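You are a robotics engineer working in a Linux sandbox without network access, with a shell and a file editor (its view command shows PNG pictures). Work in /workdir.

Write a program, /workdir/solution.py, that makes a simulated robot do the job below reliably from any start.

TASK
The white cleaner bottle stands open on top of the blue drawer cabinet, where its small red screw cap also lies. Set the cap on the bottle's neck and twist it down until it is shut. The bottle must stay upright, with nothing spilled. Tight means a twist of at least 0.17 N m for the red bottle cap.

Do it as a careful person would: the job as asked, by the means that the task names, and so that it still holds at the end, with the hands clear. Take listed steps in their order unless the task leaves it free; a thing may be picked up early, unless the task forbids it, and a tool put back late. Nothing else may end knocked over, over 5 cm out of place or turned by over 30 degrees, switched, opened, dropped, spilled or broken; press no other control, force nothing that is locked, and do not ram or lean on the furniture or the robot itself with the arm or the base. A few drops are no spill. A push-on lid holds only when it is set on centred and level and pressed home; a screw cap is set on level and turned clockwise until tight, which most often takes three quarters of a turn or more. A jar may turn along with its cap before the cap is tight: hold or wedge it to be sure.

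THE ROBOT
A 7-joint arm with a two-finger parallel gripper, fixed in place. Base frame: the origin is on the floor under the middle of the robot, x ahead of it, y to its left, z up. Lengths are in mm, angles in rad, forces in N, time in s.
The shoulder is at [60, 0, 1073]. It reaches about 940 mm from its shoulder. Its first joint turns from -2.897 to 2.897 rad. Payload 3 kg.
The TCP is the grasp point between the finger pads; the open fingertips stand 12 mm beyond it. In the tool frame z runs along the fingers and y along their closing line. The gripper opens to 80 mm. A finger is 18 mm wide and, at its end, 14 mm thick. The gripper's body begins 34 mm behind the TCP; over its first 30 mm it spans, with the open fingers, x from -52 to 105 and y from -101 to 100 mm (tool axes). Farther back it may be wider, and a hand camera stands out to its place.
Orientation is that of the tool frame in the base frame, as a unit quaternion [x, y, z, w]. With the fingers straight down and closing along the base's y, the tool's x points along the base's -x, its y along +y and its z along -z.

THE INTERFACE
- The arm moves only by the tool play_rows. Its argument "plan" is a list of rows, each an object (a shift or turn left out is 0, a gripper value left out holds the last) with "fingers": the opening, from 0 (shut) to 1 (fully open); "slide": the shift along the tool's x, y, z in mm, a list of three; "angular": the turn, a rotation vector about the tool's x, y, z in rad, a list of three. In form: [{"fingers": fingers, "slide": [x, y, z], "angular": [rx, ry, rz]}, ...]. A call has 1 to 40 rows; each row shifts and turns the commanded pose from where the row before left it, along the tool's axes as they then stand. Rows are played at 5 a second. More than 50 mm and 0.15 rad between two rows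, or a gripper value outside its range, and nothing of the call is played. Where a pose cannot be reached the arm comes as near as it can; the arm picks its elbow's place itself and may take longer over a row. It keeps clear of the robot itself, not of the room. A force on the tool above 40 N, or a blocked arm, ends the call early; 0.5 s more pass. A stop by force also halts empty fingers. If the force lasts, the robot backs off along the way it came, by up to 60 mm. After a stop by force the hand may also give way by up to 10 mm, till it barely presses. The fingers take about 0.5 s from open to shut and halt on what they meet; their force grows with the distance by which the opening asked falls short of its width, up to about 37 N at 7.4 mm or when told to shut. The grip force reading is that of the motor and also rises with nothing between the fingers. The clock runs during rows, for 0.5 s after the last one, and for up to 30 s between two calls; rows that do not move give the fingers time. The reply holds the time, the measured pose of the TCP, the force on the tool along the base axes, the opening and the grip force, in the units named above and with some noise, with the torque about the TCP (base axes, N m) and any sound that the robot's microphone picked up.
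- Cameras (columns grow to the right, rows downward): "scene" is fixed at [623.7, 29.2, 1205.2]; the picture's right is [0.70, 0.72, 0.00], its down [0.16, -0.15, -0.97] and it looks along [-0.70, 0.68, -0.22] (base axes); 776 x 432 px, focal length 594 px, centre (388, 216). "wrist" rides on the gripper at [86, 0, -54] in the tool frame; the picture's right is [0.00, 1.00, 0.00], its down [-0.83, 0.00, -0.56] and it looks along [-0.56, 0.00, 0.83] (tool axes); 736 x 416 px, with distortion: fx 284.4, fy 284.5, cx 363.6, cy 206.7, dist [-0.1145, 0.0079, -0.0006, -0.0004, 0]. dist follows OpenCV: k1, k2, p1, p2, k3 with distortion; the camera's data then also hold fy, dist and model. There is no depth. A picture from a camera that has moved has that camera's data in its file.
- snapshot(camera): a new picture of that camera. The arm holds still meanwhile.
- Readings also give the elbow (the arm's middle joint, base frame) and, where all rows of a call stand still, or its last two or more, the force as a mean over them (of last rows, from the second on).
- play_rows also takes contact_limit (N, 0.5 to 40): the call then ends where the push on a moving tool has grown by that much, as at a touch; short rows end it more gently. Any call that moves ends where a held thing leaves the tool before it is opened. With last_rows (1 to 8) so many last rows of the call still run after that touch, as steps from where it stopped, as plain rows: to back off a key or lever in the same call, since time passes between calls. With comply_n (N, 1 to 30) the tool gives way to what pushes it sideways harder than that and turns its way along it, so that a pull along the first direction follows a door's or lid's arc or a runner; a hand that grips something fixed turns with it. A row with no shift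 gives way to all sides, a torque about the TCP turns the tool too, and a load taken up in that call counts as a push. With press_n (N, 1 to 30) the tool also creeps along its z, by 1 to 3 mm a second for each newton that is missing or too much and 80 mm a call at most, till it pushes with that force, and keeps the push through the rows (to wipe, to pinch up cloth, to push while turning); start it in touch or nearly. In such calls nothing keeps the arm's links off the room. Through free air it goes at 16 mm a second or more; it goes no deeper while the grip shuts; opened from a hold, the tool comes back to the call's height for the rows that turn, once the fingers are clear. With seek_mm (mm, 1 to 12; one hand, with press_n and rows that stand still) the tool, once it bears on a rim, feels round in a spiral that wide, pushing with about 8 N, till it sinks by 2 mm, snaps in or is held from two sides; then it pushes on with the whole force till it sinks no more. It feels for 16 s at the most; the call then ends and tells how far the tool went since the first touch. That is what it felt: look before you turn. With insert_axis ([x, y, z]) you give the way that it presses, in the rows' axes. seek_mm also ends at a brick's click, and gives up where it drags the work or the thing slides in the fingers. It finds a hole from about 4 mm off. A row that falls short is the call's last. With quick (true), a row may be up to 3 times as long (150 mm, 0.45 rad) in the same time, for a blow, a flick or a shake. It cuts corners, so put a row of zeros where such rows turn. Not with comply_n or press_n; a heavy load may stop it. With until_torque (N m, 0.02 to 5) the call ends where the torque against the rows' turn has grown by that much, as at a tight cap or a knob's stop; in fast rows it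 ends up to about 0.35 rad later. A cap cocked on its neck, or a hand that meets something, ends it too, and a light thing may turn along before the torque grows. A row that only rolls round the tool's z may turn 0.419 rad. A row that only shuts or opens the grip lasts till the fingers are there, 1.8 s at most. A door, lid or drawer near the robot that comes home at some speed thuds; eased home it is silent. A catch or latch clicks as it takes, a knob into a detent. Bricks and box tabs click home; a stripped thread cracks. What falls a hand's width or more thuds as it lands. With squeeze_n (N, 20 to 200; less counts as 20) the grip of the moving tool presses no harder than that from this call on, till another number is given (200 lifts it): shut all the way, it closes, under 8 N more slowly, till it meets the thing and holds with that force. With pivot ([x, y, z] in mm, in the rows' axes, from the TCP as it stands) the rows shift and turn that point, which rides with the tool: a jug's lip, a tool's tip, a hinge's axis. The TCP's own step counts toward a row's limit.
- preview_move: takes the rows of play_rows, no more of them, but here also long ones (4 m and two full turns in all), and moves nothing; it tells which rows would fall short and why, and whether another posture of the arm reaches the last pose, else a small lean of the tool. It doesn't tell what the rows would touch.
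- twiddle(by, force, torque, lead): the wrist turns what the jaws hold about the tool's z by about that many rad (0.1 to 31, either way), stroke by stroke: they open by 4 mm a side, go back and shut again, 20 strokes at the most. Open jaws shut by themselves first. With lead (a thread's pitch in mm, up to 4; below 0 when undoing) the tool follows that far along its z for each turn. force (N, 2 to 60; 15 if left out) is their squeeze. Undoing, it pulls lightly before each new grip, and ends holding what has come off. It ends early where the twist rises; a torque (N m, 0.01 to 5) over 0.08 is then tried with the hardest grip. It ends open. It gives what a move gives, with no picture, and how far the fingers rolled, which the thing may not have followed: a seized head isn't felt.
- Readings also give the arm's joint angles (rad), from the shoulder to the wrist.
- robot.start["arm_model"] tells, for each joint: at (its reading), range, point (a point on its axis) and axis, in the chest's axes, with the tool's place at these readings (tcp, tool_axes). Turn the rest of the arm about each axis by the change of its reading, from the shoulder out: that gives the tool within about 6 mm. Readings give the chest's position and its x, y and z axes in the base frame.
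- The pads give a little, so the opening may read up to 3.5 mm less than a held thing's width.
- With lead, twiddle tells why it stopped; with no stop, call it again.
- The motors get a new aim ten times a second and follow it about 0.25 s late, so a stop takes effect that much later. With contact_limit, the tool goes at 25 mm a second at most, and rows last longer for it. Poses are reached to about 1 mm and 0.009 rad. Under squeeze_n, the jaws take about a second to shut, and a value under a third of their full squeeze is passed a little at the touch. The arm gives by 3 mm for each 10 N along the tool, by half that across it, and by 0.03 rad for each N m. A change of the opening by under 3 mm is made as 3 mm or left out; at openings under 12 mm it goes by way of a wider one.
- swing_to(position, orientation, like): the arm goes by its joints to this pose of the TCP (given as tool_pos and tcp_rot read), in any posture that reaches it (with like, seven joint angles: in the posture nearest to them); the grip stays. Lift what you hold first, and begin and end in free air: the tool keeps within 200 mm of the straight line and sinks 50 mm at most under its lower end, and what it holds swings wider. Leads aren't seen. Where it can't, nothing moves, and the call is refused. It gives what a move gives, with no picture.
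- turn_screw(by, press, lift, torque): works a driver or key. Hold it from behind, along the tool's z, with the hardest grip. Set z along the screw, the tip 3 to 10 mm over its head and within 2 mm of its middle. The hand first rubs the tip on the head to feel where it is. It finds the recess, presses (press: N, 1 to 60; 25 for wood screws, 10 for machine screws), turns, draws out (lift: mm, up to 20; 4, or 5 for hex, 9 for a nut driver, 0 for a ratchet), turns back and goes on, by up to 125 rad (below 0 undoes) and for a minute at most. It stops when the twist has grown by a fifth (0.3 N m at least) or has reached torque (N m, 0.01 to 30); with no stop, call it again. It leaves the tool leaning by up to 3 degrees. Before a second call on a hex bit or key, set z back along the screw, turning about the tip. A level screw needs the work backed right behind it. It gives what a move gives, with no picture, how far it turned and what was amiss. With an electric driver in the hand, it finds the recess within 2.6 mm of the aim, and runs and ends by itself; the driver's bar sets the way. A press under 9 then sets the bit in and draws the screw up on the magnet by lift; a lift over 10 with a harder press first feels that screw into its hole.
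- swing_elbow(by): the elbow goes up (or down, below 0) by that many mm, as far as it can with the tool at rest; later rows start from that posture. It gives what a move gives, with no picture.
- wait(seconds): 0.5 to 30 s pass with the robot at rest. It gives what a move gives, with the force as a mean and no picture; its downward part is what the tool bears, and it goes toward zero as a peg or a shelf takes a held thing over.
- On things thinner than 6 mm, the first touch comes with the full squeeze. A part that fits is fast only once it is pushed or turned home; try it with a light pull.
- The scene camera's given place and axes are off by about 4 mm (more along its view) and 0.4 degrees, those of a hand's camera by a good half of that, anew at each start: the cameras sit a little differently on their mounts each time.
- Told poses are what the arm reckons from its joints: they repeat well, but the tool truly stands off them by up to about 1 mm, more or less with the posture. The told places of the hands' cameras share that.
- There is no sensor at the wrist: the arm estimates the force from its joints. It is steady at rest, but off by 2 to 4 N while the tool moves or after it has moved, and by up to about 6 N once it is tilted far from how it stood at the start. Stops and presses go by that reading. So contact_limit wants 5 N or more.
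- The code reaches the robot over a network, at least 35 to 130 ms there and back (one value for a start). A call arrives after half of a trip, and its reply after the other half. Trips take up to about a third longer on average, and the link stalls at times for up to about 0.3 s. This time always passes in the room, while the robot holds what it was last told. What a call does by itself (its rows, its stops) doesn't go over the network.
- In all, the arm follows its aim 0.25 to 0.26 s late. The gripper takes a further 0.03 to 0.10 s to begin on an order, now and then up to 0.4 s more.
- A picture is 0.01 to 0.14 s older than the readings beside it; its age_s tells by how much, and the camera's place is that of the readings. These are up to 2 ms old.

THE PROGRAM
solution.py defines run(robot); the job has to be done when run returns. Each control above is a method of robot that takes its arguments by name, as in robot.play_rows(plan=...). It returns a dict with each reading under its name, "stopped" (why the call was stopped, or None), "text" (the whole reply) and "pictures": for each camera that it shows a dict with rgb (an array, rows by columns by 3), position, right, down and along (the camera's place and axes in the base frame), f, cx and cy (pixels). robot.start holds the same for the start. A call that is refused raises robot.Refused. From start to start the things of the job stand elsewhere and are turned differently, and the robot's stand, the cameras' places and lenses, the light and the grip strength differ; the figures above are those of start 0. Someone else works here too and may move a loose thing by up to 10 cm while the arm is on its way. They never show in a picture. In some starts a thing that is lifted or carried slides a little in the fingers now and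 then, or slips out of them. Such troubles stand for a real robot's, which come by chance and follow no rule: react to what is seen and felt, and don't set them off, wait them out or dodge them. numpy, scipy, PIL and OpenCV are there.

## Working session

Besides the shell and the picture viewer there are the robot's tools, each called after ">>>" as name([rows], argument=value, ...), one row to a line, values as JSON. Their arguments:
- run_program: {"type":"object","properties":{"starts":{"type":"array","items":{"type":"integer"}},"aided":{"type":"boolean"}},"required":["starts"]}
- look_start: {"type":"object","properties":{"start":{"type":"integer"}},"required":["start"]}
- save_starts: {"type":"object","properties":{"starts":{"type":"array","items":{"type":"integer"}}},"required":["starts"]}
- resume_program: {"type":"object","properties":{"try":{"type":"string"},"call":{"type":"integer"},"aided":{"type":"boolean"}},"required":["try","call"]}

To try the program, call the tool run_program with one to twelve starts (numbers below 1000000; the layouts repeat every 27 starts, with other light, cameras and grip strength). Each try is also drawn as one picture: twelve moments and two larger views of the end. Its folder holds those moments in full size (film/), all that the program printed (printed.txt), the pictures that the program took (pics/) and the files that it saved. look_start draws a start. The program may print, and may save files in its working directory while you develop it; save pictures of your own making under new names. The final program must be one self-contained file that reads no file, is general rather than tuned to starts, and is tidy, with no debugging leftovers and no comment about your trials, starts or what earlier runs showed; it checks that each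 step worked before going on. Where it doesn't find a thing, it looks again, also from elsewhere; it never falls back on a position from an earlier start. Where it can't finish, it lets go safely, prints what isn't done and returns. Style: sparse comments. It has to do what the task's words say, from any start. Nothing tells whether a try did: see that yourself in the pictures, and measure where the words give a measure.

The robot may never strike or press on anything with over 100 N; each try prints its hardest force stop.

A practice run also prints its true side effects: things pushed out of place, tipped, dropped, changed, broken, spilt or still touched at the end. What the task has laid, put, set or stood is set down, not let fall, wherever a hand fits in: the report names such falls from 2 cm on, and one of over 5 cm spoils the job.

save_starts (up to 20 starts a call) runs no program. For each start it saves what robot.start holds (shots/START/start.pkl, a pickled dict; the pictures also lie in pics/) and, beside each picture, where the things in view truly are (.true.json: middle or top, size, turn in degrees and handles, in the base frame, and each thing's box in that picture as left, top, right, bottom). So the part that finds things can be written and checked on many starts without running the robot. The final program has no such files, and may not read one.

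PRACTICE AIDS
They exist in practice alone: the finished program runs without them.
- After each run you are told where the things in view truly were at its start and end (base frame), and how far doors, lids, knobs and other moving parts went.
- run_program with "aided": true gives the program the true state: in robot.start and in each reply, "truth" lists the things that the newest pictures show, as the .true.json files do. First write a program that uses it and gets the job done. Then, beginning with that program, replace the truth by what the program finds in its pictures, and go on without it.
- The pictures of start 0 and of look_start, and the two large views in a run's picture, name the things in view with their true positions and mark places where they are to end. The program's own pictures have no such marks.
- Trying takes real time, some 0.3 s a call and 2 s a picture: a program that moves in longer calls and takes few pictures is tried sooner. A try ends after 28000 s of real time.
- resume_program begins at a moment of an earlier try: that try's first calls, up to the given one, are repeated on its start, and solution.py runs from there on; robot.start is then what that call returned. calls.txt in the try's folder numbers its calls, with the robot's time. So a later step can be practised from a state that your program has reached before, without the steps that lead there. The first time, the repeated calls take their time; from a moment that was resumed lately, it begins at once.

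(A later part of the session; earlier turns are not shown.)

```bash
cd /workdir; sed -n 330,700p dev/p_job.py
```

```text
        cap, before = self.cap, self.snapshot()
        if not self.look(before)[0]:
            self.cap = None
        if self.cap is not cap or cap.axis[2] <= 0:
            return False
        axis = cap.sightings[-1][1].axis
        if not self.close_on(cap.centre, axis):
            return False
        after = self.snapshot()
        before.hidden |= after.hidden
        still = trace(before, cap.centre, axis, CAP, UP, reach=0, limit=1.5)
        shifted = still and trace(after, self.cap_centre(), self.cap_axis(), CAP, np.eye(3)[:2],
                                  border=still.border, limit=1.5)
        debug("shifted", still and still.border, shifted and ((shifted.centre - cap.centre) @ self.arm.axes, shifted.error))
        if not shifted:
            self.arm.grip(OPEN)
            self.held = None
            return False
        self.border = still.border
        self.hold(shifted.centre, axis)
        return True

    def hold(self, centre, axis):
        place, yaw, tilt = self.arm.pose
        self.held = (centre - place) @ self.arm.axes
        self.level_tilt = tilt + (np.pi if axis[2] < -0.9 else lean(axis, yaw))

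    def cap_centre(self):
        return self.arm.place + self.arm.axes @ self.held

    def cap_axis(self):
        return self.arm.axes @ attitude(0.0, self.level_tilt)[2]

    def cap_pose(self, centre, yaw, tilt=None):
        """The pose that holds the cap at `centre`, upright unless another tilt is given."""
        tilt = self.level_tilt if tilt is None else tilt
        return centre - attitude(yaw, tilt) @ self.held, yaw, tilt

    def check_hold(self, view):
        """Follows any sliding in the fingers; returns whether the cap is still well held."""
        centre, axis, across = self.cap_centre(), self.cap_axis(), self.arm.axes[:, 1]
        fit = self.arm.holding and trace(view, centre, axis, CAP, np.diag([1, 1, 4]), 0.04 * across,
                                         reach=26, border=self.border, limit=1.5)
        debug("hold", fit and (fit.centre[2] - centre[2], (fit.centre - centre) @ across, np.cross(axis, fit.axis) @ across, fit.error, len(fit.planes)), self.arm.state["finger_gap"])
        if not fit:
            return False
        if fit.axis @ axis < np.cos(0.09): debug("SWING")
        if abs(fit.centre[2] - centre[2]) > 1.5: debug("SLIP")
        self.hold(fit.centre, fit.axis if fit.axis @ axis < np.cos(0.09) else axis)
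        self.skew = self.held[1]
        debug("skew", self.skew, (fit.centre - centre) @ bearing(self.arm.pose[1]))
        return True

    def cloth_margin(self, pose):
        """Extra height where the fingers or the low side of the tilted hand would come down on the cloth."""
        place, yaw, tilt = pose
        return 9.0 * any(self.cabinet.has_cloth(place - back * np.sin(tilt) * bearing(yaw)) for back in (0, 85))

    def resting_poses(self):
        """Poses that set the held cap down as nearly upright as the hand can tilt, each with its cost."""
        tilt = np.clip(self.level_tilt, *TILT_RANGE)
        level = resting_level(turn([0, self.level_tilt - tilt, 0]) @ UP)
        for spot in grid(self.cabinet.middle, self.cabinet.angle, (280, 350), 70.0, level).reshape(-1, 3):
            for yaw in yaw_for(spot, WRISTS[2:-2:3]):
                pose = self.cap_pose(spot, yaw, tilt)
                margin = self.cloth_margin(pose)
                pose = at_level(pose, max(pose[0][2], lowest(tilt) + margin))
                poses = [pose, (pose[0], yaw, TILT_RANGE[0])]
                room = min(map(self.clearance, poses)) if all(map(in_reach, poses)) else 0
                if room > 10:
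                    remote = np.linalg.norm(self.cabinet.local(spot)) / 50
                    yield abs(yaw - yaw_for(spot, -0.8)) + remote + 2 * margin - min(room, 50) / 5, pose

    def put_down(self):
        """Sets a held cap back on the cabinet and opens the fingers."""
        if self.arm.holding:
            self.rise()
            pose = self.first_reachable(self.resting_poses())
            if pose is None:
                raise Unfinished("there is no room to put the cap down")
            level, floor = pose[0][2], lowest(pose[2]) + self.cloth_margin(pose) - 1
            above = at_level(pose, level + 25)
            if self.travel(at_level(pose, TRAVEL)) and self.arm.move(above, step=5.0, contact_limit=8):
                self.arm.move(at_level(pose, max(level - 4, floor)), step=2.0, contact_limit=6)
                axis = resting_axis(self.cap_axis())
                self.cap = Thing(CAP, resting_level(axis), np.r_[self.cap_centre()[:2], resting_level(axis)], axis)
                debug("put", self.cap_centre(), self.cap_axis(), self.arm.state["stopped"], self.cloth_margin(pose))
                debug_truth(self)
        self.arm.ease_open()
        self.held = None

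    def regrasp_lying(self):
        """Swings the open fingers round a cap just laid on its side, so that it cannot roll away, and grips anew."""
        cap, (_, yaw, tilt) = self.cap, self.arm.pose
        if cap is None or cap.axis[2] or tilt < 0:
            return
        swing = [tip_grasp(cap.centre, yaw, part) for part in np.linspace(tilt, TILT_RANGE[0], 12)[1:]]
        fit = self.arm.move(*swing, contact_limit=12) and trace(
            self.snapshot(), cap.centre, cap.axis, CAP, [*SIDEWAYS, 2 * UP], reach=26, border=self.border, limit=1.5)
        debug("rolled", fit and (fit.centre - cap.centre, fit.error))
        if fit and np.linalg.norm(fit.centre - cap.centre) < 15:
            self.arm.move(tip_grasp(fit.centre, yaw, TILT_RANGE[0]), step=3.0, contact_limit=8)
            self.close_on(fit.centre, cap.axis)

    # Setting it on the neck

    def hover(self):
        """Brings the cap down to just above the neck, watching both; returns the yaw, or None."""
        for _ in range(6):
            ring, (yaw, _) = self.ring, self.stroke(self.level_tilt)
            if yaw is None:
                return None
            self.travel(at_level(self.cap_pose(ring.centre, yaw), TRAVEL))
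            for height in (18.0, 6.0, None):
                view = self.snapshot()
                if not self.check_hold(view):
                    return None
                if not self.look(view)[1]:
                    self.find_ring()
                    break
                if self.ring is not ring:
                    break
                if height is None:
                    return yaw
                self.arm.move(self.cap_pose(ring.centre + (ON_RIM + height) * UP, yaw), step=10.0)
        return None

    def touch_down(self, target, yaw):
        """Lowers the cap; returns whether it came to bear on something."""
        self.arm.settle(self.cap_pose(target + (ON_RIM + 4) * UP, yaw))
        self.free_load = self.arm.load
        for _ in range(3):
            self.arm.move(self.cap_pose(target + (SHUT - 3) * UP, yaw), step=2.0, contact_limit=6)
            debug("touch", target - self.ring.centre, self.cap_centre() - self.ring.centre, self.arm.state["wrist_force"], self.arm.state["stopped"])
            if self.cap_centre()[2] < target[2] + ON_RIM + 2:
                break
        return self.cap_centre()[2] > target[2] + SHUT - 1.5

    def seat(self):
        """Lowers the cap on the neck; where it lands on the rim, it is lifted and tried close by."""
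        search = None
        for _ in range(16):
            if search is None:
                yaw = self.hover()
                if yaw is None:
                    return False
                ring, search = self.ring, NeckSearch(yaw)
            touched = self.touch_down(ring.centre + search.aim(), yaw)
            view = self.snapshot()
            if not self.check_hold(view):
                return False
            if touched and self.cap_centre()[2] < ring.centre[2] + SHUT + 6:
                return True
            if touched and self.look(view)[1] and self.ring is ring:
                search.missed(self.cap_centre() - ring.centre, view.told_place - self.cap_centre())
            else:
                search = None
            self.arm.move(at_level(self.arm.pose, self.arm.place[2] + 5), step=3.0)
        return False

    # Screwing it down

    def hold_on_bottle(self, centre, axis):
        """Cap and bottle are one now, and centred between the fingers."""
        self.hold(centre, axis)
        self.held[1] = self.skew
        self.ring.centre[:2] = self.cap_centre()[:2]
        if self.home is None or np.linalg.norm((self.home - self.ring.centre)[:2]) > 30:
            self.home = self.cabinet.within(self.ring.centre, BOTTLE[0] + 12)

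    def press(self, force):
        """Sets the press on the cap in small steps, centring anew as the arm bends; False if the fingers slid."""
        for _ in range(22):
            missing = force - self.arm.load
            aside = (self.ring.centre - self.cap_centre()) * [1, 1, 0]
            if missing > -1.5 and self.cap_centre()[2] < self.ring.centre[2] + SHUT - 3.5:
                return False
            if abs(missing) < 1.5 and np.linalg.norm(aside) < 0.6:
                break
            target = self.cap_centre() + 0.7 * aside - np.clip(0.4 * missing, -2.0, 2.0) * UP
            self.arm.play(self.arm.rows([self.cap_pose(target, self.arm.pose[1])], 0.8) + [{}])
            debug("press", force, self.cap_centre() - self.ring.centre, self.cap_axis()[:2], self.arm.state["wrist_force"], self.arm.state["wrist_torque"], self.arm.state["finger_gap"], self.arm.state["finger_force"], self.arm.state["stopped"])
        return True

    def twist(self, angle):
        """Turns the cap clockwise about its own axis."""
        done = self.arm.play([{"angular": (-self.arm.axes[2] * angle / 10).tolist()}] * 10, pivot=self.held.tolist())
        debug("twist", round(angle, 2), self.cap_centre() - self.ring.centre, self.cap_axis()[:2], self.arm.state["wrist_force"], self.arm.state["wrist_torque"], self.arm.state["finger_gap"], self.arm.state["finger_force"], self.arm.state["stopped"])
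        return done

    def feel_twist(self, angle):
        """Twists and returns the torque; its reading has an offset, so only what fades at rest counts."""
        if not self.twist(angle):
            return 0.0
        strained = self.arm.state["wrist_torque"][2]
        self.arm.wait(7.0)
        self.arm.wait(1.0)
        debug("gauge", strained - self.arm.state["wrist_torque"][2], np.linalg.norm((self.cap_centre() - self.ring.centre)[:2]), self.arm.state["wrist_force"])
        debug_truth(self)
        return strained - self.arm.state["wrist_torque"][2]

    def release(self):
        """Takes the press off and opens; a bottle that has crept away is eased back first."""
        self.press(self.free_load + 1)
        debug_truth(self)
        astray = (self.home - self.ring.centre) * [1, 1, 0]
        if self.arm.holding and np.linalg.norm(astray) > 5:
            self.ring.centre += astray
            self.arm.move(self.cap_pose(self.cap_centre() + astray, self.arm.pose[1]), step=1.0, contact_limit=8)
            debug("HOME", astray, self.arm.state["wrist_force"], self.arm.state["stopped"])
            debug_truth(self)
        self.arm.ease_open()
        self.held = None

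    def inspect(self):
        """Finds the capped bottle again; returns the cap's height over the ring, or None."""
        view = self.snapshot()
        middle = self.ring.centre + (SHUT + 7) / 2 * UP
        for guess in (middle, self.cabinet.spot_cap([view], middle[2])[0]):
            both = trace(view, guess, UP, (CAP[0], SHUT + 9), SIDEWAYS, reach=20, limit=2.0)
            ring = both and trace_ring(view, np.r_[both.centre[:2], self.ring.centre[2]], reach=0)
            cap = ring and trace(view, ring.centre + SHUT * UP, UP, CAP, 10 * UP,
                                 reach=5, facing=(-1.1, -0.4), border=self.border, limit=1.5)
            debug("inspect", both and both.error, ring and (ring.centre - self.ring.centre, ring.error), cap and (cap.centre[2] - ring.centre[2], cap.error))
            if cap and cap.centre[2] > ring.centre[2] + SHUT - 3:
                self.ring.centre = ring.centre
                return cap.centre[2] - ring.centre[2]
        return None

    def is_capped(self):
        """Whether a lost cap has dropped on the neck."""
        self.stand_over(self.ring.centre, 1025, 0.0)
        return self.inspect() is not None

    def find_capped(self):
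        height = self.inspect()
        for wrist in (0.0, -1.0, 1.0):
            if height is None:
                self.stand_over(self.ring.centre, 1040, wrist)
                height = self.inspect()
        if height is None:
            raise Unfinished("the cap was not seen on the bottle")
        return height

    def over_cap(self):
        """Brings the open hand to the start of a stroke, above the cap; returns the stroke's length."""
        costs = self.tilt_costs()
        if not costs:
            raise Unfinished("there is no room to turn the cap")
        tilt = min(costs, key=costs.get)
        yaw, span = self.stroke(tilt)
        pose = (self.ring.centre + (SHUT + GRIP + 27) * UP, yaw, tilt)
        if abs(tilt - self.arm.pose[2]) > 0.05 or np.linalg.norm((pose[0] - self.arm.place)[:2]) > 15:
            self.travel(at_level(pose, TRAVEL))
        self.arm.move(at_level(self.arm.pose, pose[0][2]), pose, step=15.0)
        return span

    def grip_on_bottle(self, centre):
        _, yaw, tilt = self.arm.pose
        pose = (centre + (GRIP + 4 * abs(tilt)) * UP - self.skew * self.arm.axes[:, 1], yaw, tilt)
        if self.arm.move(at_level(pose, pose[0][2] + 20), pose, step=5.0, contact_limit=8):
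            self.arm.settle(pose)
            self.free_load = self.arm.load
            self.arm.grip(0.0)
        if not self.arm.holding:
            raise Unfinished("the cap could not be gripped on the bottle")
        self.hold_on_bottle(centre, UP)

    def rest_on_top(self, centre):
        """Brings the fingertips over the cap's top, to turn it by friction where a grip would slide."""
        _, yaw, self.level_tilt = self.arm.pose
        lower_edge = np.array([-np.clip(90 * self.level_tilt, -9, 9), self.skew, 12])
        self.held = lower_edge - CAP[1] / 2 * attitude(0.0, self.level_tilt)[2]
        self.arm.grip(NARROW)
        self.arm.settle(self.cap_pose(centre + 4 * UP, yaw))
        self.free_load = self.arm.load

    def regrip(self):
        """Takes hold of the cap again at the start of a stroke; returns the stroke's length."""
        for _ in range(4):
            span = self.over_cap()
            height = self.find_capped()
            if np.linalg.norm((self.ring.centre - self.arm.place)[:2]) < 10:
                break
        else:
            raise Unfinished("the bottle does not stay in place")
        take_hold = self.rest_on_top if self.weak_grip else self.grip_on_bottle
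        take_hold(self.ring.centre + np.clip(height, SHUT, SHUT + 3) * UP)
        return span

    def tighten(self, span):
        """Turns in strokes until the cap has felt tight three times; returns the last torque felt.

        Pressing down keeps the bottle from turning along.
        """
        turned = torque = tight = 0
        debug_truth(self)
        for _ in range(60):
            free = turned < FREE_TURN
            if span >= 0.15 and not self.press(LIGHT_PRESS if free else PRESS):
                self.weak_grip, span = True, 0.0
                debug("WEAK")
            if span < 0.15:
                self.release()
                span = self.regrip()
                continue
            step = min(span, 0.5 if free else 0.15 if torque > 0.12 else 0.3)
            span, turned = span - step, turned + step
            debug("turned", turned)
            if free:
                self.twist(step)
                continue
            torque = self.feel_twist(step)
            tight += torque >= TIGHT
            if tight == 3:
                self.release()
                return torque
            if np.linalg.norm((self.cap_centre() - self.ring.centre)[:2]) > 1.2:
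                span = 0.0
        raise Unfinished("the cap is on the bottle but did not come tight")

    def set_cap(self):
        """Gets the cap on the neck and ends holding it there; returns how far the hand can turn."""
        for _ in range(25):
            if self.held is None and self.cap is None and self.is_capped():
                return self.regrip()
            if self.held is None and not self.pick():
                continue
            if self.cap_axis()[2] > 0.9 and self.seat():
                self.hold_on_bottle(self.ring.centre + SEATED * UP, self.cap_axis())
                return self.stroke(self.level_tilt)[1]
            self.put_down()
            self.regrasp_lying()
        raise Unfinished("the cap could not be set on the bottle")

    def do(self):
        self.find_cabinet()
        self.calibrate()
        torque = self.tighten(self.set_cap())
        self.arm.move(at_level(self.arm.pose, self.arm.place[2] + 25), step=10.0)
        if self.find_capped() > SHUT + 2:
            raise Unfinished("the cap turned tight but does not look fully down")
        return torque

    def let_go(self):
        if self.held is not None:
            self.put_down() if self.home is None else self.release()
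        if self.cabinet is not None:
            self.travel((self.open_spot(self.arm.place, 1120), self.arm.pose[1], 0.0))


def run(robot):
    job = Job(robot)
    try:
        print(f"The cap is on the bottle and tight, at about {job.do():.2f} N m.")
    except (Unfinished, robot.Refused) as trouble:
        print("Not done:", trouble)
    try:
        job.let_go()
    except (Unfinished, robot.Refused) as trouble:
        print("The hand could not be taken clear:", trouble)
```

```bash
cd /workdir; for n in 041 042 043 044 045; do python dev/t_creep.py $n 2>/dev/null | awk '{s+=$3; n++} END {print "'$n'", n, s/n}'; done; ls runs/047_start363; cat dev/p_dbg.py; cat dev/final.py; cat dev/t_creep.py
```

```text
041 7 10.5714
044 7 11.4286
045 12 8.75
calls.txt
debug.txt
film
film.png
pics
printed.txt
solution.py


_log = open("debug.txt", "w")
def debug(*items):
    def fmt(x):
        if isinstance(x, np.ndarray): return str(np.round(x, 3 if abs(x).max(initial=0) < 10 else 2).tolist())
        if isinstance(x, (float, np.floating)): return f"{x:.3f}"
        if isinstance(x, (tuple, list)): return "(" + " ".join(map(fmt, x)) + ")"
        return str(x)
    _log.write(" ".join(map(fmt, items)) + "\n"); _log.flush()
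_play = Arm.play
def _logged(self, rows, **options):
    done = _play(self, rows, **options)
    if not done: debug("STOP", self.state["t"], self.place, self.state["stopped"], [l[:150] for l in self.state["text"].split("\n") if "reach" in l], self.state["joint angles"])
    return done
Arm.play = _logged
_snap = Job.snapshot
def _snapped(self):
    r = self.robot.snapshot(camera="wrist")
    class R:
        def snapshot(s, camera): return r
    real, self.robot = self.robot, R()
    view = _snap(self); self.robot = real
    debug("PIC", self.arm.state["t"], self.arm.pose, self.arm.state["joint angles"][6], [(t["name"][:7], t["centre"], t.get("tilt")) for t in r.get("truth", []) if t["name"] in ("cleaner bottle", "red bottle cap", "steel dish")])
    return view
Job.snapshot = _snapped

def debug_truth(job):
    if "truth" not in job.robot.start: return
    r = job.robot.snapshot(camera="wrist")
    t = {x["name"]: x for x in r.get("truth", [])}
    b, c = t.get("cleaner bottle"), t.get("red bottle cap")
    if b and c:
        rel = b["yaw"] - c["yaw"]
        if not hasattr(job, "_rel"): job._rel0 = job._rel = rel
        job._rel += (rel - job._rel + 90) % 360 - 90
        debug("TRUE rel", job._rel - job._rel0, "bottle", b["yaw"], b["centre"], b["tilt"], "cap", c["yaw"], c["centre"], c["tilt"])
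    else: debug("TRUE none", c)
import re
s=''.join(open(f'/workdir/dev/p_{n}.py').read() for n in ('head','vis','fit','arm','job'))
s=''.join(l for l in s.splitlines(True) if not re.search(r'\bdebug(_truth)?\(',l))
s=re.sub(r'done = (self.arm.play\(.*\))\n        return done\n',r'return \1\n',s)
open('/workdir/solution.py','w').write(s)
import sys,glob,re,numpy as np
for r in sys.argv[1:]:
  for d in sorted(glob.glob(f'/workdir/runs/{r}_start*')):
    L=open(d+'/debug.txt').read().split('\n'); on=False; P=[];F=[];H=0;sk=[]
    for l in L:
        if l.startswith('press'): on=True
        if l.startswith('skew'): sk.append(float(l.split()[1]))
        if on and l.startswith('TRUE rel'): P.append([float(x) for x in re.search(r'\((.*?)\)',l).group(1).split()][:2])
        if l.startswith('twist'): F.append(np.hypot(*[float(x) for x in re.search(r'\((.*?)\)',l).group(1).split()][:2]))
        if l.startswith('HOME'): H+=1
    if P: print(d[-12:],'path %.0f  end %.0f side force mean %.1f max %.1f homes %d skew %s'%(np.linalg.norm(np.diff(P,axis=0),axis=1).sum(),np.linalg.norm(np.subtract(P[-1],P[0])),np.mean(F),max(F),H,sk[-1:] and round(sk[-1],2)))awk: cmd. line:1: fatal: division by zero attempted
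awk: cmd. line:1: fatal: division by zero attempted
```

```bash
cd /workdir; for n in 041 044 045 046 047; do echo -n "$n: "; for d in runs/${n}_start*; do echo -n "$(grep -c '^miss' $d/debug.txt) "; done; echo; done; grep -n -B12 -A6 STOP runs/047_start363/debug.txt | cut -c1-260 | head -80
```

```text
041: 0 6 0 2 0 0 1 2 
044: 0 0 3 1 0 0 0 0 
045: 0 1 0 6 1 0 0 0 0 4 4 0 
046: 0 0 2 5 1 8 6 1 
047: 0 0 0 0 0 0 0 0 0 0 0 0 
57-PIC 43.400 ([424.8, 402.4, 982.8] 3.676 -0.146) 0.379 ((cleaner (425.000 402.000 874.000) 0) (red bot (424.000 402.000 975.000) 0) (steel d (396.000 509.000 825.000) 0))
58-hold (-0.466 -0.063 -0.017 0.159 36) 28.600
59-skew 1.038 0.117
60-note (14.800 2.000) [424.36, 402.97, 931.68] [0.0, 0.0, 1.0] 39 0.067 0.128 [424.68, 403.24, 931.68]
61-look [-0.228, -0.547, 5.681, 0.004, 0.002, 0.001] None [424.69, 403.23, 931.5]
62-PIC 44.700 ([424.8, 402.2, 970.8] 3.677 -0.142) 0.398 ((cleaner (425.000 402.000 874.000) 0) (red bot (425.000 402.000 963.000) 0) (steel d (396.000 509.000 825.000) 0))
63-hold (0.284 -0.135 -0.021 0.118 34) 28.600
64-skew 0.903 -0.007
65-note (14.800 2.000) [424.59, 403.15, 931.5] [0.0, 0.0, 1.0] 39 0.076 0.166 [424.69, 403.23, 931.5]
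66-look [-0.228, -0.548, 5.671, 0.004, 0.002, 0.001] None [424.7, 403.23, 931.47]
67-settle [0.347, -0.328, 0.768] -0.002 0.000 -0.004
68-settle [0.147, -0.028, -0.332] -0.001 0.003 0.010
69:STOP 50.200 [425.1, 401.7, 954.7] stopped in row 9: the force on the tool changed by as much as was asked; the commanded pose now lies on the row's line, as far along as the tool got () (0.426 0.101 0.412 2.320 -0.152 0.600 0.419)
70-touch [0.0, 0.0, 0.0] [0.16, -0.66, 14.47] (0.500 -1.100 2.200) stopped in row 9: the force on the tool changed by as much as was asked; the commanded pose now lies on the row's line, as far along as the tool got
71-PIC 50.200 ([425.1, 401.7, 954.7] 3.677 -0.142) 0.419 ((cleaner (425.000 401.000 874.000) 0) (red bot (425.000 402.000 947.000) 0) (steel d (396.000 509.000 825.000) 0))
72-hold (0.211 0.198 -0.009 0.124 34) 28.600
73-skew 1.100 0.230
74-TRUE rel 0.000 bottle -147.000 (425.000 401.000 874.000) 0 cap 130.000 (425.000 402.000 947.000) 0
75-press 14.000 [0.1, 0.2, 15.2] [-0.002, 0.003] (0.100 -1.200 6.100) (0.120 0.260 -0.020) 28.600 28.900 None
--
122-press 14.000 [0.3, 0.4, 12.93] [-0.001, 0.001] (-1.200 -2.300 9.100) (-0.020 0.120 -0.040) 28.600 29.300 None
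123-press 14.000 [0.21, 0.3, 12.93] [-0.003, 0.0] (-1.800 -1.500 12.400) (-0.050 0.170 -0.150) 28.600 29.200 None
124-press 14.000 [0.3, 0.21, 12.93] [-0.0, -0.001] (-2.300 -1.400 14.900) (-0.070 -0.130 -0.020) 28.600 28.900 None
125-turned 3.100
126-twist 0.500 [0.84, 0.28, 12.53] [-0.0, -0.002] (0.100 -3.000 10.600) (-0.110 -0.220 -0.010) 28.600 29.000 None
127-press 14.000 [0.55, 0.1, 12.53] [-0.002, -0.004] (2.000 -0.500 13.400) (-0.180 -0.240 -0.100) 28.600 29.000 None
128-turned 3.600
129-twist 0.500 [1.19, 0.1, 12.13] [0.001, -0.004] (0.500 -1.200 16.900) (-0.170 -0.110 -0.160) 28.600 28.900 None
130-press 35.000 [0.32, 0.58, 12.23] [-0.005, -0.001] (0.300 -2.200 19.500) (-0.020 -0.050 -0.050) 28.600 28.700 None
131-press 35.000 [0.7, 0.48, 12.23] [-0.001, -0.001] (1.100 -4.100 21.700) (0.170 -0.130 -0.100) 28.600 29.100 None
132-press 35.000 [0.78, 0.39, 12.13] [0.003, -0.002] (1.800 -2.300 24.400) (0.000 -0.100 -0.080) 28.600 29.300 None
133-press 35.000 [0.53, 0.2, 11.24] [-0.005, -0.005] (0.100 -1.900 30.000) (-0.120 0.030 -0.170) 28.600 29.100 None
134:STOP 147.000 [415.1, 410.0, 949.0] stopped in row 4: the force on the tool passed its limit at 40 N (the readings are from after the stop); the commanded pose is now the measured one () (0.618 0.150 0.241 2.224 -0.056 0.773 1.244)
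135-press 35.000 [0.03, 1.55, 11.43] [-0.006, 0.004] (-1.700 -1.300 3.600) (0.140 0.070 -0.040) 28.600 29.000 stopped in row 4: the force on the tool passed its limit at 40 N (the readings are from after the stop); the commanded pose is now the measured one
136-press 35.000 [0.61, 0.78, 11.13] [-0.003, -0.001] (-0.600 -0.500 5.800) (0.150 0.050 0.030) 28.600 28.800 None
137-press 35.000 [0.32, 0.69, 11.13] [-0.003, -0.003] (0.400 -0.300 9.000) (0.130 0.020 0.070) 28.600 28.900 None
138-press 35.000 [0.5, 0.68, 11.13] [-0.001, -0.001] (0.500 -0.400 11.800) (0.230 0.060 0.080) 28.600 29.300 None
139-press 35.000 [0.6, 0.68, 10.93] [-0.001, -0.001] (-0.300 -1.100 17.600) (0.190 0.120 0.070) 28.600 28.800 None
140-press 35.000 [0.42, 0.5, 11.04] [-0.003, -0.005] (0.000 1.000 21.400) (0.100 0.000 -0.090) 28.600 28.600 None
--
168-press 35.000 [0.12, 0.22, 12.5] [-0.003, -0.004] (-0.400 -0.300 13.600) (-0.080 0.140 -0.040) 28.600 28.800 None
169-press 35.000 [0.34, 0.5, 12.5] [-0.006, -0.001] (-1.700 -0.700 17.400) (-0.070 0.030 -0.010) 28.600 28.900 None
170-press 35.000 [0.22, 0.78, 12.4] [-0.003, 0.003] (-1.500 -1.300 21.400) (-0.100 -0.040 -0.070) 28.600 28.600 None
171-press 35.000 [0.42, 0.42, 12.4] [-0.003, -0.004] (-3.300 -1.500 23.000) (-0.030 0.050 -0.130) 28.600 28.900 None
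172-press 35.000 [0.23, 0.52, 12.3] [-0.005, -0.004] (-1.800 -2.000 26.500) (-0.070 0.130 -0.160) 28.600 28.600 None
173-press 35.000 [0.59, 0.7, 12.3] [0.002, 0.0] (-1.700 -2.100 33.000) (0.010 0.130 0.040) 28.600 28.500 None
174-press 35.000 [0.5, 0.6, 12.2] [0.0, -0.0] (-1.100 -1.700 34.600) (0.000 0.150 0.040) 28.600 29.100 None
175-press 35.000 [0.4, 0.31, 12.2] [0.001, -0.002] (-1.200 0.900 34.800) (-0.050 0.090 -0.050) 28.600 28.900 None
176-turned 4.200
177-twist 0.300 [0.58, -0.13, 11.1] [0.001, -0.001] (-1.200 2.100 31.200) (-0.090 -0.170 -0.040) 28.600 28.900 None
178-gauge 0.120 0.586 (-0.100 0.200 31.100)
179-TRUE rel 233.000 bottle -153.000 (415.000 409.000 874.000) 0 cap -109.000 (415.000 409.000 944.000) 0
180:STOP 225.000 [415.5, 410.0, 948.5] stopped in row 4: the force on the tool passed its limit at 40 N (the readings are from after the stop); the commanded pose is now the measured one () (0.593 0.152 0.265 2.225 -0.059 0.766 0.545)
181-press 35.000 [0.48, 0.95, 11.2] [0.0, 0.001] (-1.800 -1.600 3.100) (0.230 0.010 -0.080) 28.400 28.700 stopped in row 4: the force on the tool passed its limit at 40 N (the readings are from after the stop); the commanded pose is now the measured one
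182-press 35.000 [0.68, 0.38, 11.4] [0.001, -0.003] (-2.400 -1.200 8.100) (0.260 -0.010 -0.130) 28.400 28.900 None
183-press 35.000 [0.39, 0.58, 11.3] [-0.001, -0.003] (-1.400 -2.000 11.800) (0.250 -0.010 -0.070) 28.400 28.200 None
184-press 35.000 [0.39, 0.67, 11.3] [-0.001, -0.001] (0.000 0.600 16.100) (0.080 0.180 0.030) 28.400 29.000 None
185-press 35.000 [0.51, 0.67, 11.3] [-0.003, -0.002] (-0.400 0.200 20.100) (0.040 0.210 0.040) 28.400 28.800 None
186-press 35.000 [0.5, 0.48, 11.3] [-0.003, -0.004] (-0.700 0.600 23.000) (0.150 0.250 0.010) 28.400 28.600 None
```

```bash
cd /workdir; python dev/final.py; python -m py_compile solution.py && echo ok; wc -l solution.py; awk 'length>120 {print FILENAME": "FNR": "length}' solution.py; grep -n -i "debug\|truth\|open(\|start 0\|trial" solution.py; sed -n 68,400p solution.py
```

```text
ok
1157 solution.py
480:    def ease_open(self):
899:        self.arm.ease_open()
1012:        self.arm.ease_open()
    one = np.vstack([block((-10, 10), (0, 15), (-10, 12)), block((-11, 11), (8, 32), (-34, -26))]) + [0, gap / 2, 0]
    return one, one * [1, -1, 1]


class View:
    """A white-balanced picture. `mount` corrects the told camera pose: a shift and a turn in its axes."""

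    def __init__(self, picture, mount):
        self.mount = mount
        self.focal = np.array([picture["f"], picture.get("fy", picture["f"])], float)
        self.middle = np.array([picture["cx"], picture["cy"]], float)
        self.dist = np.asarray(picture.get("dist", np.zeros(5)), float)
        self.told_place = np.asarray(picture["position"], float)
        axes = np.column_stack([picture["right"], picture["down"], picture["along"]])
        self.told_axes = Rotation.from_matrix(axes).as_matrix()
        rgb = np.array(picture["rgb"], np.float32)
        pixels = rgb[::4, ::4].reshape(-1, 3)
        rgb *= 200.0 / np.median(pixels[pixels.min(1) >= np.percentile(pixels.min(1), 65)], 0)
        self.light = np.log(rgb.max(2) + 10)
        self.red = rgb[..., 0] - rgb[..., 1:].mean(2) - np.maximum(rgb[..., 1] - rgb[..., 2], 0)
        self.blue = rgb[..., 2] - rgb[..., 0]
        self.hidden = np.zeros(self.red.shape, np.uint8)

    def pose(self, mount=None):
        mount = self.mount if mount is None else mount
        return self.told_place + self.told_axes @ mount[:3], self.told_axes @ turn(mount[3:])

    def warp(self, xy):
        k1, k2, p1, p2, k3 = self.dist
        x, y = xy[..., 0], xy[..., 1]
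        r2 = x * x + y * y
        gain = 1 + r2 * (k1 + r2 * (k2 + r2 * k3))
        return np.stack([x * gain + 2 * p1 * x * y + p2 * (r2 + 2 * x * x),
                         y * gain + p1 * (r2 + 2 * y * y) + 2 * p2 * x * y], -1)

    def project(self, points):
        place, axes = self.pose()
        local = (points - place) @ axes
        xy = local[..., :2] / np.maximum(local[..., 2:], 1e-3)
        return self.middle + self.focal * self.warp(xy / np.maximum(np.linalg.norm(xy, axis=-1, keepdims=True) / 2, 1))

    def rays(self, pixels):
        seen = (pixels - self.middle) / self.focal
        xy = seen.copy()
        for _ in range(25):
            xy = np.clip(xy + seen - self.warp(xy), -2, 2)
        return np.concatenate([xy, np.ones_like(xy[..., :1])], -1)

    def mask(self, points, border):
        """The part of the picture that a convex thing covers."""
        hull = cv2.convexHull(self.project(points).round().astype(np.int32))
        covered = cv2.fillConvexPoly(np.zeros_like(self.hidden), hull, 1)
        return cv2.polylines(covered, [hull], True, 1, 2 * border)

    def sample(self, image, pixels):
        """Values at the pixels; NaN outside the picture and behind the fingers."""
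        image = np.where(self.hidden, np.nan, image)
        return ndimage.map_coordinates(image, [pixels[..., 1], pixels[..., 0]], order=1, cval=np.nan)


def grid(middle, angle, size, step, level):
    u, v = np.meshgrid(*[np.arange(-side / 2, side / 2 + 0.1, step) for side in size])
    return np.stack([u, v, np.zeros_like(u)], -1) @ turn(angle * UP).T + [middle[0], middle[1], level]


def mean_seen(layers):
    layers = np.array(layers)
    return np.nansum(layers, 0) / np.maximum(np.isfinite(layers).sum(0), 1)


class Cabinet:
    """The cabinet's top, fitted as a bright rectangle round `inside`; the cloth marks its front."""

    def __init__(self, views, inside):
        step = 4.0
        points = grid(inside, 0.0, (1500, 1500), step, TOP)
        slopes = mean_seen([np.gradient(ndimage.gaussian_filter(view.sample(view.light, view.project(points)), 1.0))
                            for view in views]).astype(np.float32)
        slopes /= np.maximum(np.hypot(*slopes), 0.012)
        count = len(points)
        half_u, half_v = (CABINET / 2 / step).round().astype(int)
        centre = count // 2
        window = np.s_[centre - half_v:centre + half_v, centre - half_u:centre + half_u]
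        self.score = -np.inf
        for degrees in range(180):
            matrix = cv2.getRotationMatrix2D((centre, centre), degrees, 1.0)
            along_y, along_x = (cv2.warpAffine(slope, matrix, (count, count)) for slope in slopes)
            cos, sin = matrix[0, :2]
            along_u, along_v = cos * along_x + sin * along_y, cos * along_y - sin * along_x
            sides = cv2.blur(along_u * abs(along_u), (3, 2 * half_v))
            ends = cv2.blur(along_v * abs(along_v), (2 * half_u, 3))
            score = (np.roll(sides, half_u, 1) - np.roll(sides, -half_u, 1)
                     + np.roll(ends, half_v, 0) - np.roll(ends, -half_v, 0))[window] / 4
            if score.max() > self.score:
                row, column = np.unravel_index(score.argmax(), score.shape)
                self.score, self.angle = score.max(), np.radians(degrees)
                self.middle = points[centre, centre] + turn(self.angle * UP) @ [column - half_u, row - half_v, 0] * step
        top = grid(self.middle, self.angle, CABINET - 40, 8.0, TOP)
        cloth = mean_seen([view.sample(view.blue, view.project(top)) > 40 for view in views])
        if cloth[len(top) // 2:].sum() > cloth[:len(top) // 2].sum():
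            self.angle += np.pi
        self.axes = turn(self.angle * UP)
        self.cloth = top[cloth > 0.5]

    def has_cloth(self, point):
        return (np.linalg.norm((self.cloth - point)[:, :2], axis=1) < 32).any()

    def local(self, points):
        return ((points - self.middle) @ self.axes)[..., :2]

    def housing_distance(self, points):
        outside = (self.local(points) - HOUSING) * [1, -1]
        return np.linalg.norm(np.maximum(outside, 0), axis=-1) + np.minimum(outside.max(-1), 0)

    def holds(self, points, margin=0.0):
        return (abs(self.local(points)) <= CABINET / 2 - margin).all(-1)

    def within(self, point, margin):
        """The nearest point that keeps a margin from the edges."""
        local = self.local(point)
        return point + self.axes[:, :2] @ (np.clip(local, margin - CABINET / 2, CABINET / 2 - margin) - local)

    def spot(self, views, images, level, bands, step, margin):
        """Where on a level a round pattern of (inner, outer, weight) bands fits best, and how well."""
        points = grid(self.middle, self.angle, CABINET + 60, step, level)
        reach = int(bands[-1][1] / step) + 1
        radius = np.hypot(*np.mgrid[-reach:reach + 1, -reach:reach + 1]) * step
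        scores = []
        for view, image in zip(views, images):
            layer = view.sample(image, view.project(points)).astype(np.float32)
            seen, values = np.isfinite(layer).astype(np.float32), np.nan_to_num(layer)
            scores.append(np.zeros_like(values))
            for inner, outer, weight in bands:
                kernel = ((radius >= inner) & (radius <= outer)).astype(np.float32)
                share, total = (cv2.filter2D(part, -1, kernel / kernel.sum()) for part in (seen, values))
                scores[-1] += np.where(share > 0.5, weight * total / np.maximum(share, 0.5), np.nan)
        score = np.where(self.holds(points, margin), mean_seen(scores), 0)
        return points.reshape(-1, 3)[score.argmax()], score.max()

    def spot_cap(self, views, level=CAP_LEVEL):
        images = [np.clip(view.red, 0, 80) for view in views]
        return self.spot(views, images, level, [(0, 14, 1), (26, 34, -1)], 2.0, -5)

    def spot_ring(self, views, cap):
        images = [np.clip(view.red, 0, 50) for view in views]
        if cap is not None:
            images = [np.where(view.mask(rims(cap, UP, CAP), 5), np.nan, image) for view, image in zip(views, images)]
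        return self.spot(views, images, RING_LEVEL, [(0, 7, -1), (11, 17, 1), (22, 28, -1)], 2.0, 0)

    def spot_dish(self, views):
        """Seeks a dark disc on the top, then again round that place, as its rim may stand over the edge."""
        area = grid(self.middle, self.angle, CABINET - 10, 20.0, TOP).reshape(-1, 3)
        levels = [np.nanpercentile(np.append(view.sample(view.light, view.project(area)), 0), 60) for view in views]
        shades = [np.clip(level - view.light, 0.1, 0.5) for level, view in zip(levels, views)]
        for _ in range(2):
            images = [np.where(view.mask(area, 0), shade, np.nan) for view, shade in zip(views, shades)]
            centre, score = self.spot(views, images, TOP + DISH[1], [(0, 44, 1), (50, 62, -1)], 4.0, 30)
            area = circle(centre, UP, 115)
        return centre, score


def rims(centre, axis, size):
    return np.vstack([circle(centre + side * size[1] / 2 * axis, axis, size[0]) for side in (-1, 1)])


def cap_guesses(view):
    """Red patches that could be the cap lying on the cabinet, each with a measure of doubt."""
    red = cv2.GaussianBlur(view.red, (0, 0), 0.7)
    labels, _ = ndimage.label(red > 14, np.ones((3, 3)))
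    for index, box in enumerate(ndimage.find_objects(labels), 1):
        patch = np.where(labels[box] == index, red[box], 0)
        pixels = np.argwhere(patch > max(14, 0.3 * patch.max()))[:, ::-1] + [box[1].start, box[0].start]
        if len(pixels) < 8 or patch.max() < 45:
            continue
        ray = view.told_axes @ view.rays(pixels.mean(0))
        centre = view.told_place + ray * (CAP_LEVEL - view.told_place[2]) / min(ray[2], -1e-3)
        if np.linalg.norm((centre - SHOULDER)[:2]) < 950:
            expected = cv2.contourArea(outline(view, centre, UP, CAP)[0].astype(np.float32))
            solid = len(pixels) / (cv2.contourArea(cv2.convexHull(pixels.astype(np.float32))) + 1)
            wrong_size = abs(np.log(len(pixels) / (1.15 * expected + 1)))
            yield wrong_size + 2 * max(0.95 - solid, 0) + (patch.max() < 80), centre


def outline(view, centre, axis, size, count=72):
    """Pixels along a cylinder's outline, their outward normals, and how far each faces its foot."""
    hull = cv2.convexHull(view.project(rims(centre, axis, size)).astype(np.float32))[:, 0].astype(float)
    hull = np.vstack([hull, hull[:1]])
    length = np.r_[0, np.cumsum(np.linalg.norm(np.diff(hull, axis=0), axis=1))]
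    at = np.linspace(0, length[-1], count, endpoint=False)
    points = np.column_stack([np.interp(at, length, hull[:, i]) for i in (0, 1)])
    along = np.roll(points, -1, 0) - np.roll(points, 1, 0) + 1e-9
    normals = unit(np.column_stack([along[:, 1], -along[:, 0]]))
    normals *= 1 if np.sum(normals * (points - points.mean(0))) > 0 else -1
    return points, normals, normals @ unit(view.project(centre - axis) - view.project(centre) + 1e-9)


def best_shift(view, points, normals, reach):
    """The shift that lays an outline on the border of a red patch."""
    shifts = np.mgrid[-reach:reach + 1, -reach:reach + 1].reshape(2, -1).T
    inner, outer = (view.sample(np.clip(view.red, 0, 60), points + side * normals + shifts[:, None])
                    for side in (-1.5, 1.5))
    return shifts[np.nansum(inner - outer, 1).argmax()]


def red_edges(view, points, normals, reach):
    """Normals, in camera axes, of the planes that touch a red patch near the given outline."""
    steps = np.arange(-reach - 2, reach + 2.01, 0.25)
    profile = view.sample(view.red, points[:, None] + steps[:, None] * normals[:, None])
    fall = -4 * ndimage.gaussian_filter1d(np.nan_to_num(profile), 3.0, axis=1, order=1)
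    fall[:, :8] = fall[:, -8:] = 0
    peak, strength = fall.argmax(1), fall.max(1)
    weight = np.clip(fall - strength[:, None] / 2, 0, None) * (abs(np.arange(len(steps)) - peak[:, None]) <= 8)
    found = points + normals * ((weight * steps).sum(1) / (weight.sum(1) + 1e-9))[:, None]
    good = (strength > 4) & np.isfinite(profile).all(1) & (abs(steps[peak]) < reach)
    found, normals = found[good], normals[good]
    planes = unit(np.cross(view.rays(found + normals[:, ::-1] * [-1, 1]), view.rays(found)))
    return planes * np.sign(np.sum(planes * view.rays(found + 3 * normals), 1))[:, None]


def misfit(view, planes, centre, axis, size, border=None, mount=None):
    """How far a cylinder sticks out beyond each plane, less the even border that blur adds."""
    place, axes = view.pose(mount)
    normals = planes @ axes.T
    lean = np.minimum(abs(normals @ axis), 1)
    offsets = normals @ (centre - place) + size[0] * np.sqrt(1 - lean ** 2) + size[1] / 2 * lean
    return offsets - (offsets.mean() if border is None else border)


Fit = collections.namedtuple("Fit", "centre axis planes border error")


def trace(view, centre, axis, size, shifts, turns=(), reach=12, facing=(-1.1, 1.1), border=None, limit=1.0):
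    """Fits a red cylinder's outline, or returns None. `shifts` and `turns` are its likely departures."""
    shifts, turns = np.reshape(shifts, (-1, 3)), np.reshape(turns, (-1, 3))

    def model(values):
        return centre + values[:len(shifts)] @ shifts, turn(values[len(shifts):] @ turns) @ axis

    values, inset = np.zeros(len(shifts) + len(turns)), 0.0
    pixel = np.linalg.norm(centre - view.told_place) / view.focal[0]
    for width in (5.0, 3.0, 2.5):
        points, normals, faces = outline(view, *model(values), size)
        used = (faces > facing[0]) & (faces < facing[1])
        points, normals = points[used] - inset * normals[used], normals[used]
        planes = red_edges(view, points + best_shift(view, points, normals, reach), normals, width)
        if len(planes) < max(0.22 * len(points), 8):
            return None
        values = least_squares(lambda v: np.r_[misfit(view, planes, *model(v), size, border), 0.4 * v],
                               values, loss="soft_l1", f_scale=0.2).x
        offsets = misfit(view, planes, *model(values), size, 0.0) / pixel
        reach, inset = 0, offsets.mean()
    error = np.percentile(abs(offsets - inset), 75) + max(abs(inset) - 1.5 - 0.7 / pixel, 0)
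    return Fit(*model(values), planes, inset * pixel, error) if error < limit else None


def trace_ring(view, centre, reach=12):
    return trace(view, centre, UP, RING, SIDEWAYS, reach=reach, facing=(-0.15, 1.1))


def trace_cap(view, centre, axis):
    """Fits the cap as it stands or lies on its side; on the cloth it may lean a little."""
    for turns in ([], 0.1 * np.eye(3)[:2]) if axis[2] else ([UP, 0.3 * np.cross(UP, axis)],):
        fit = trace(view, centre, axis, CAP, SIDEWAYS, turns)
        if fit and len(fit.planes) >= 40 and abs(fit.axis[2] - axis[2]) < (0.05 if axis[2] else 0.45):
            return fit if axis[2] else fit._replace(axis=resting_axis(fit.axis))
    return None


def resting_axis(axis):
    """The nearest way in which the cap can lie: upright, upside down or on its side."""
    return UP * np.sign(axis[2]) if abs(axis[2]) > 0.6 else unit(axis * [1, 1, 0])


def resting_level(axis):
    return TOP + CAP[0] * np.linalg.norm(axis[:2]) + CAP[1] / 2 * abs(axis[2])


def trace_loose_cap(view, guess, hint):
    """Fits the cap however it lies; of its two ends, the one towards `hint` is taken as its top."""
    fits = [trace_cap(view, np.r_[guess[:2], CAP_LEVEL], UP)]
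    if not fits[0] or fits[0].error > 0.3 or len(fits[0].planes) < 60:
        fits += [trace_cap(view, np.r_[guess[:2], TOP + CAP[0]], bearing(angle)) for angle in np.arange(0, np.pi, 0.4)]
    fit = min(filter(None, fits), default=None,
              key=lambda fit: fit.error + abs(fit.border) / 2 - len(fit.planes) / 72 + 0.15 * (not fit.axis[2]))
    return fit and fit._replace(axis=-fit.axis if fit.axis @ hint < -0.5 else fit.axis)


def top_end(view, centre, axis):
    """The cap's axis, pointing to its closed end; the open end looks dark inside a bright rim."""
    sight = view.told_place - centre
    near = axis * np.sign(axis @ sight)
    pixels = view.project(np.array([circle(centre + CAP[1] / 2 * near, near, radius) for radius in (8.0, 13.8)]))
    red, light = view.sample(view.red, pixels), view.sample(view.light, pixels)
    seen = np.isfinite(red).all(0)
    if seen.mean() < 0.4 or view.focal[0] * CAP[0] * (near @ sight) / (sight @ sight) < 8:
        return axis
    darker = (red[0] < 0.92 * red[1]) & (light[0] < light[1])
    return -near if darker[seen].mean() > 0.5 else near


class Thing:
    """The cap or the bottle's ring in one resting place, with the outlines seen of it there."""

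    def __init__(self, size, level, centre, axis):
        self.size, self.level, self.centre, self.axis = size, level, centre, axis
        self.sightings = []


def adjust(mount, things):
    """Refines the hand camera's mount and the places of the things from all their outlines."""
    def residuals(values):
        parts = [values[:3] / 2.5, values[3:6] / 0.005]
        for thing, centre in zip(things, values[6:].reshape(-1, 3)):
            parts.append([centre[2] - thing.level])
            for view, fit in thing.sightings:
                noise = 0.0015 * np.linalg.norm(thing.centre - view.told_place)
                offsets = misfit(view, fit.planes, centre, fit.axis, thing.size, mount=values[:6])
                parts.append(np.arcsinh(offsets / noise) * np.sqrt(8 / len(offsets)))
        return np.concatenate(parts)

    values = least_squares(residuals, np.concatenate([mount] + [thing.centre for thing in things]),
                           x_scale="jac", max_nfev=25).x
    mount[:] = values[:6]
    for thing, centre in zip(things, values[6:].reshape(-1, 3)):
        thing.centre = centre


def azimuth(point):
    """Bearing from the shoulder, with the cut on the side away from the mast."""
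    angle = np.arctan2(point[1] - SHOULDER[1], point[0] - SHOULDER[0])
    return (angle + np.pi / 2) % (2 * np.pi) - np.pi / 2
```

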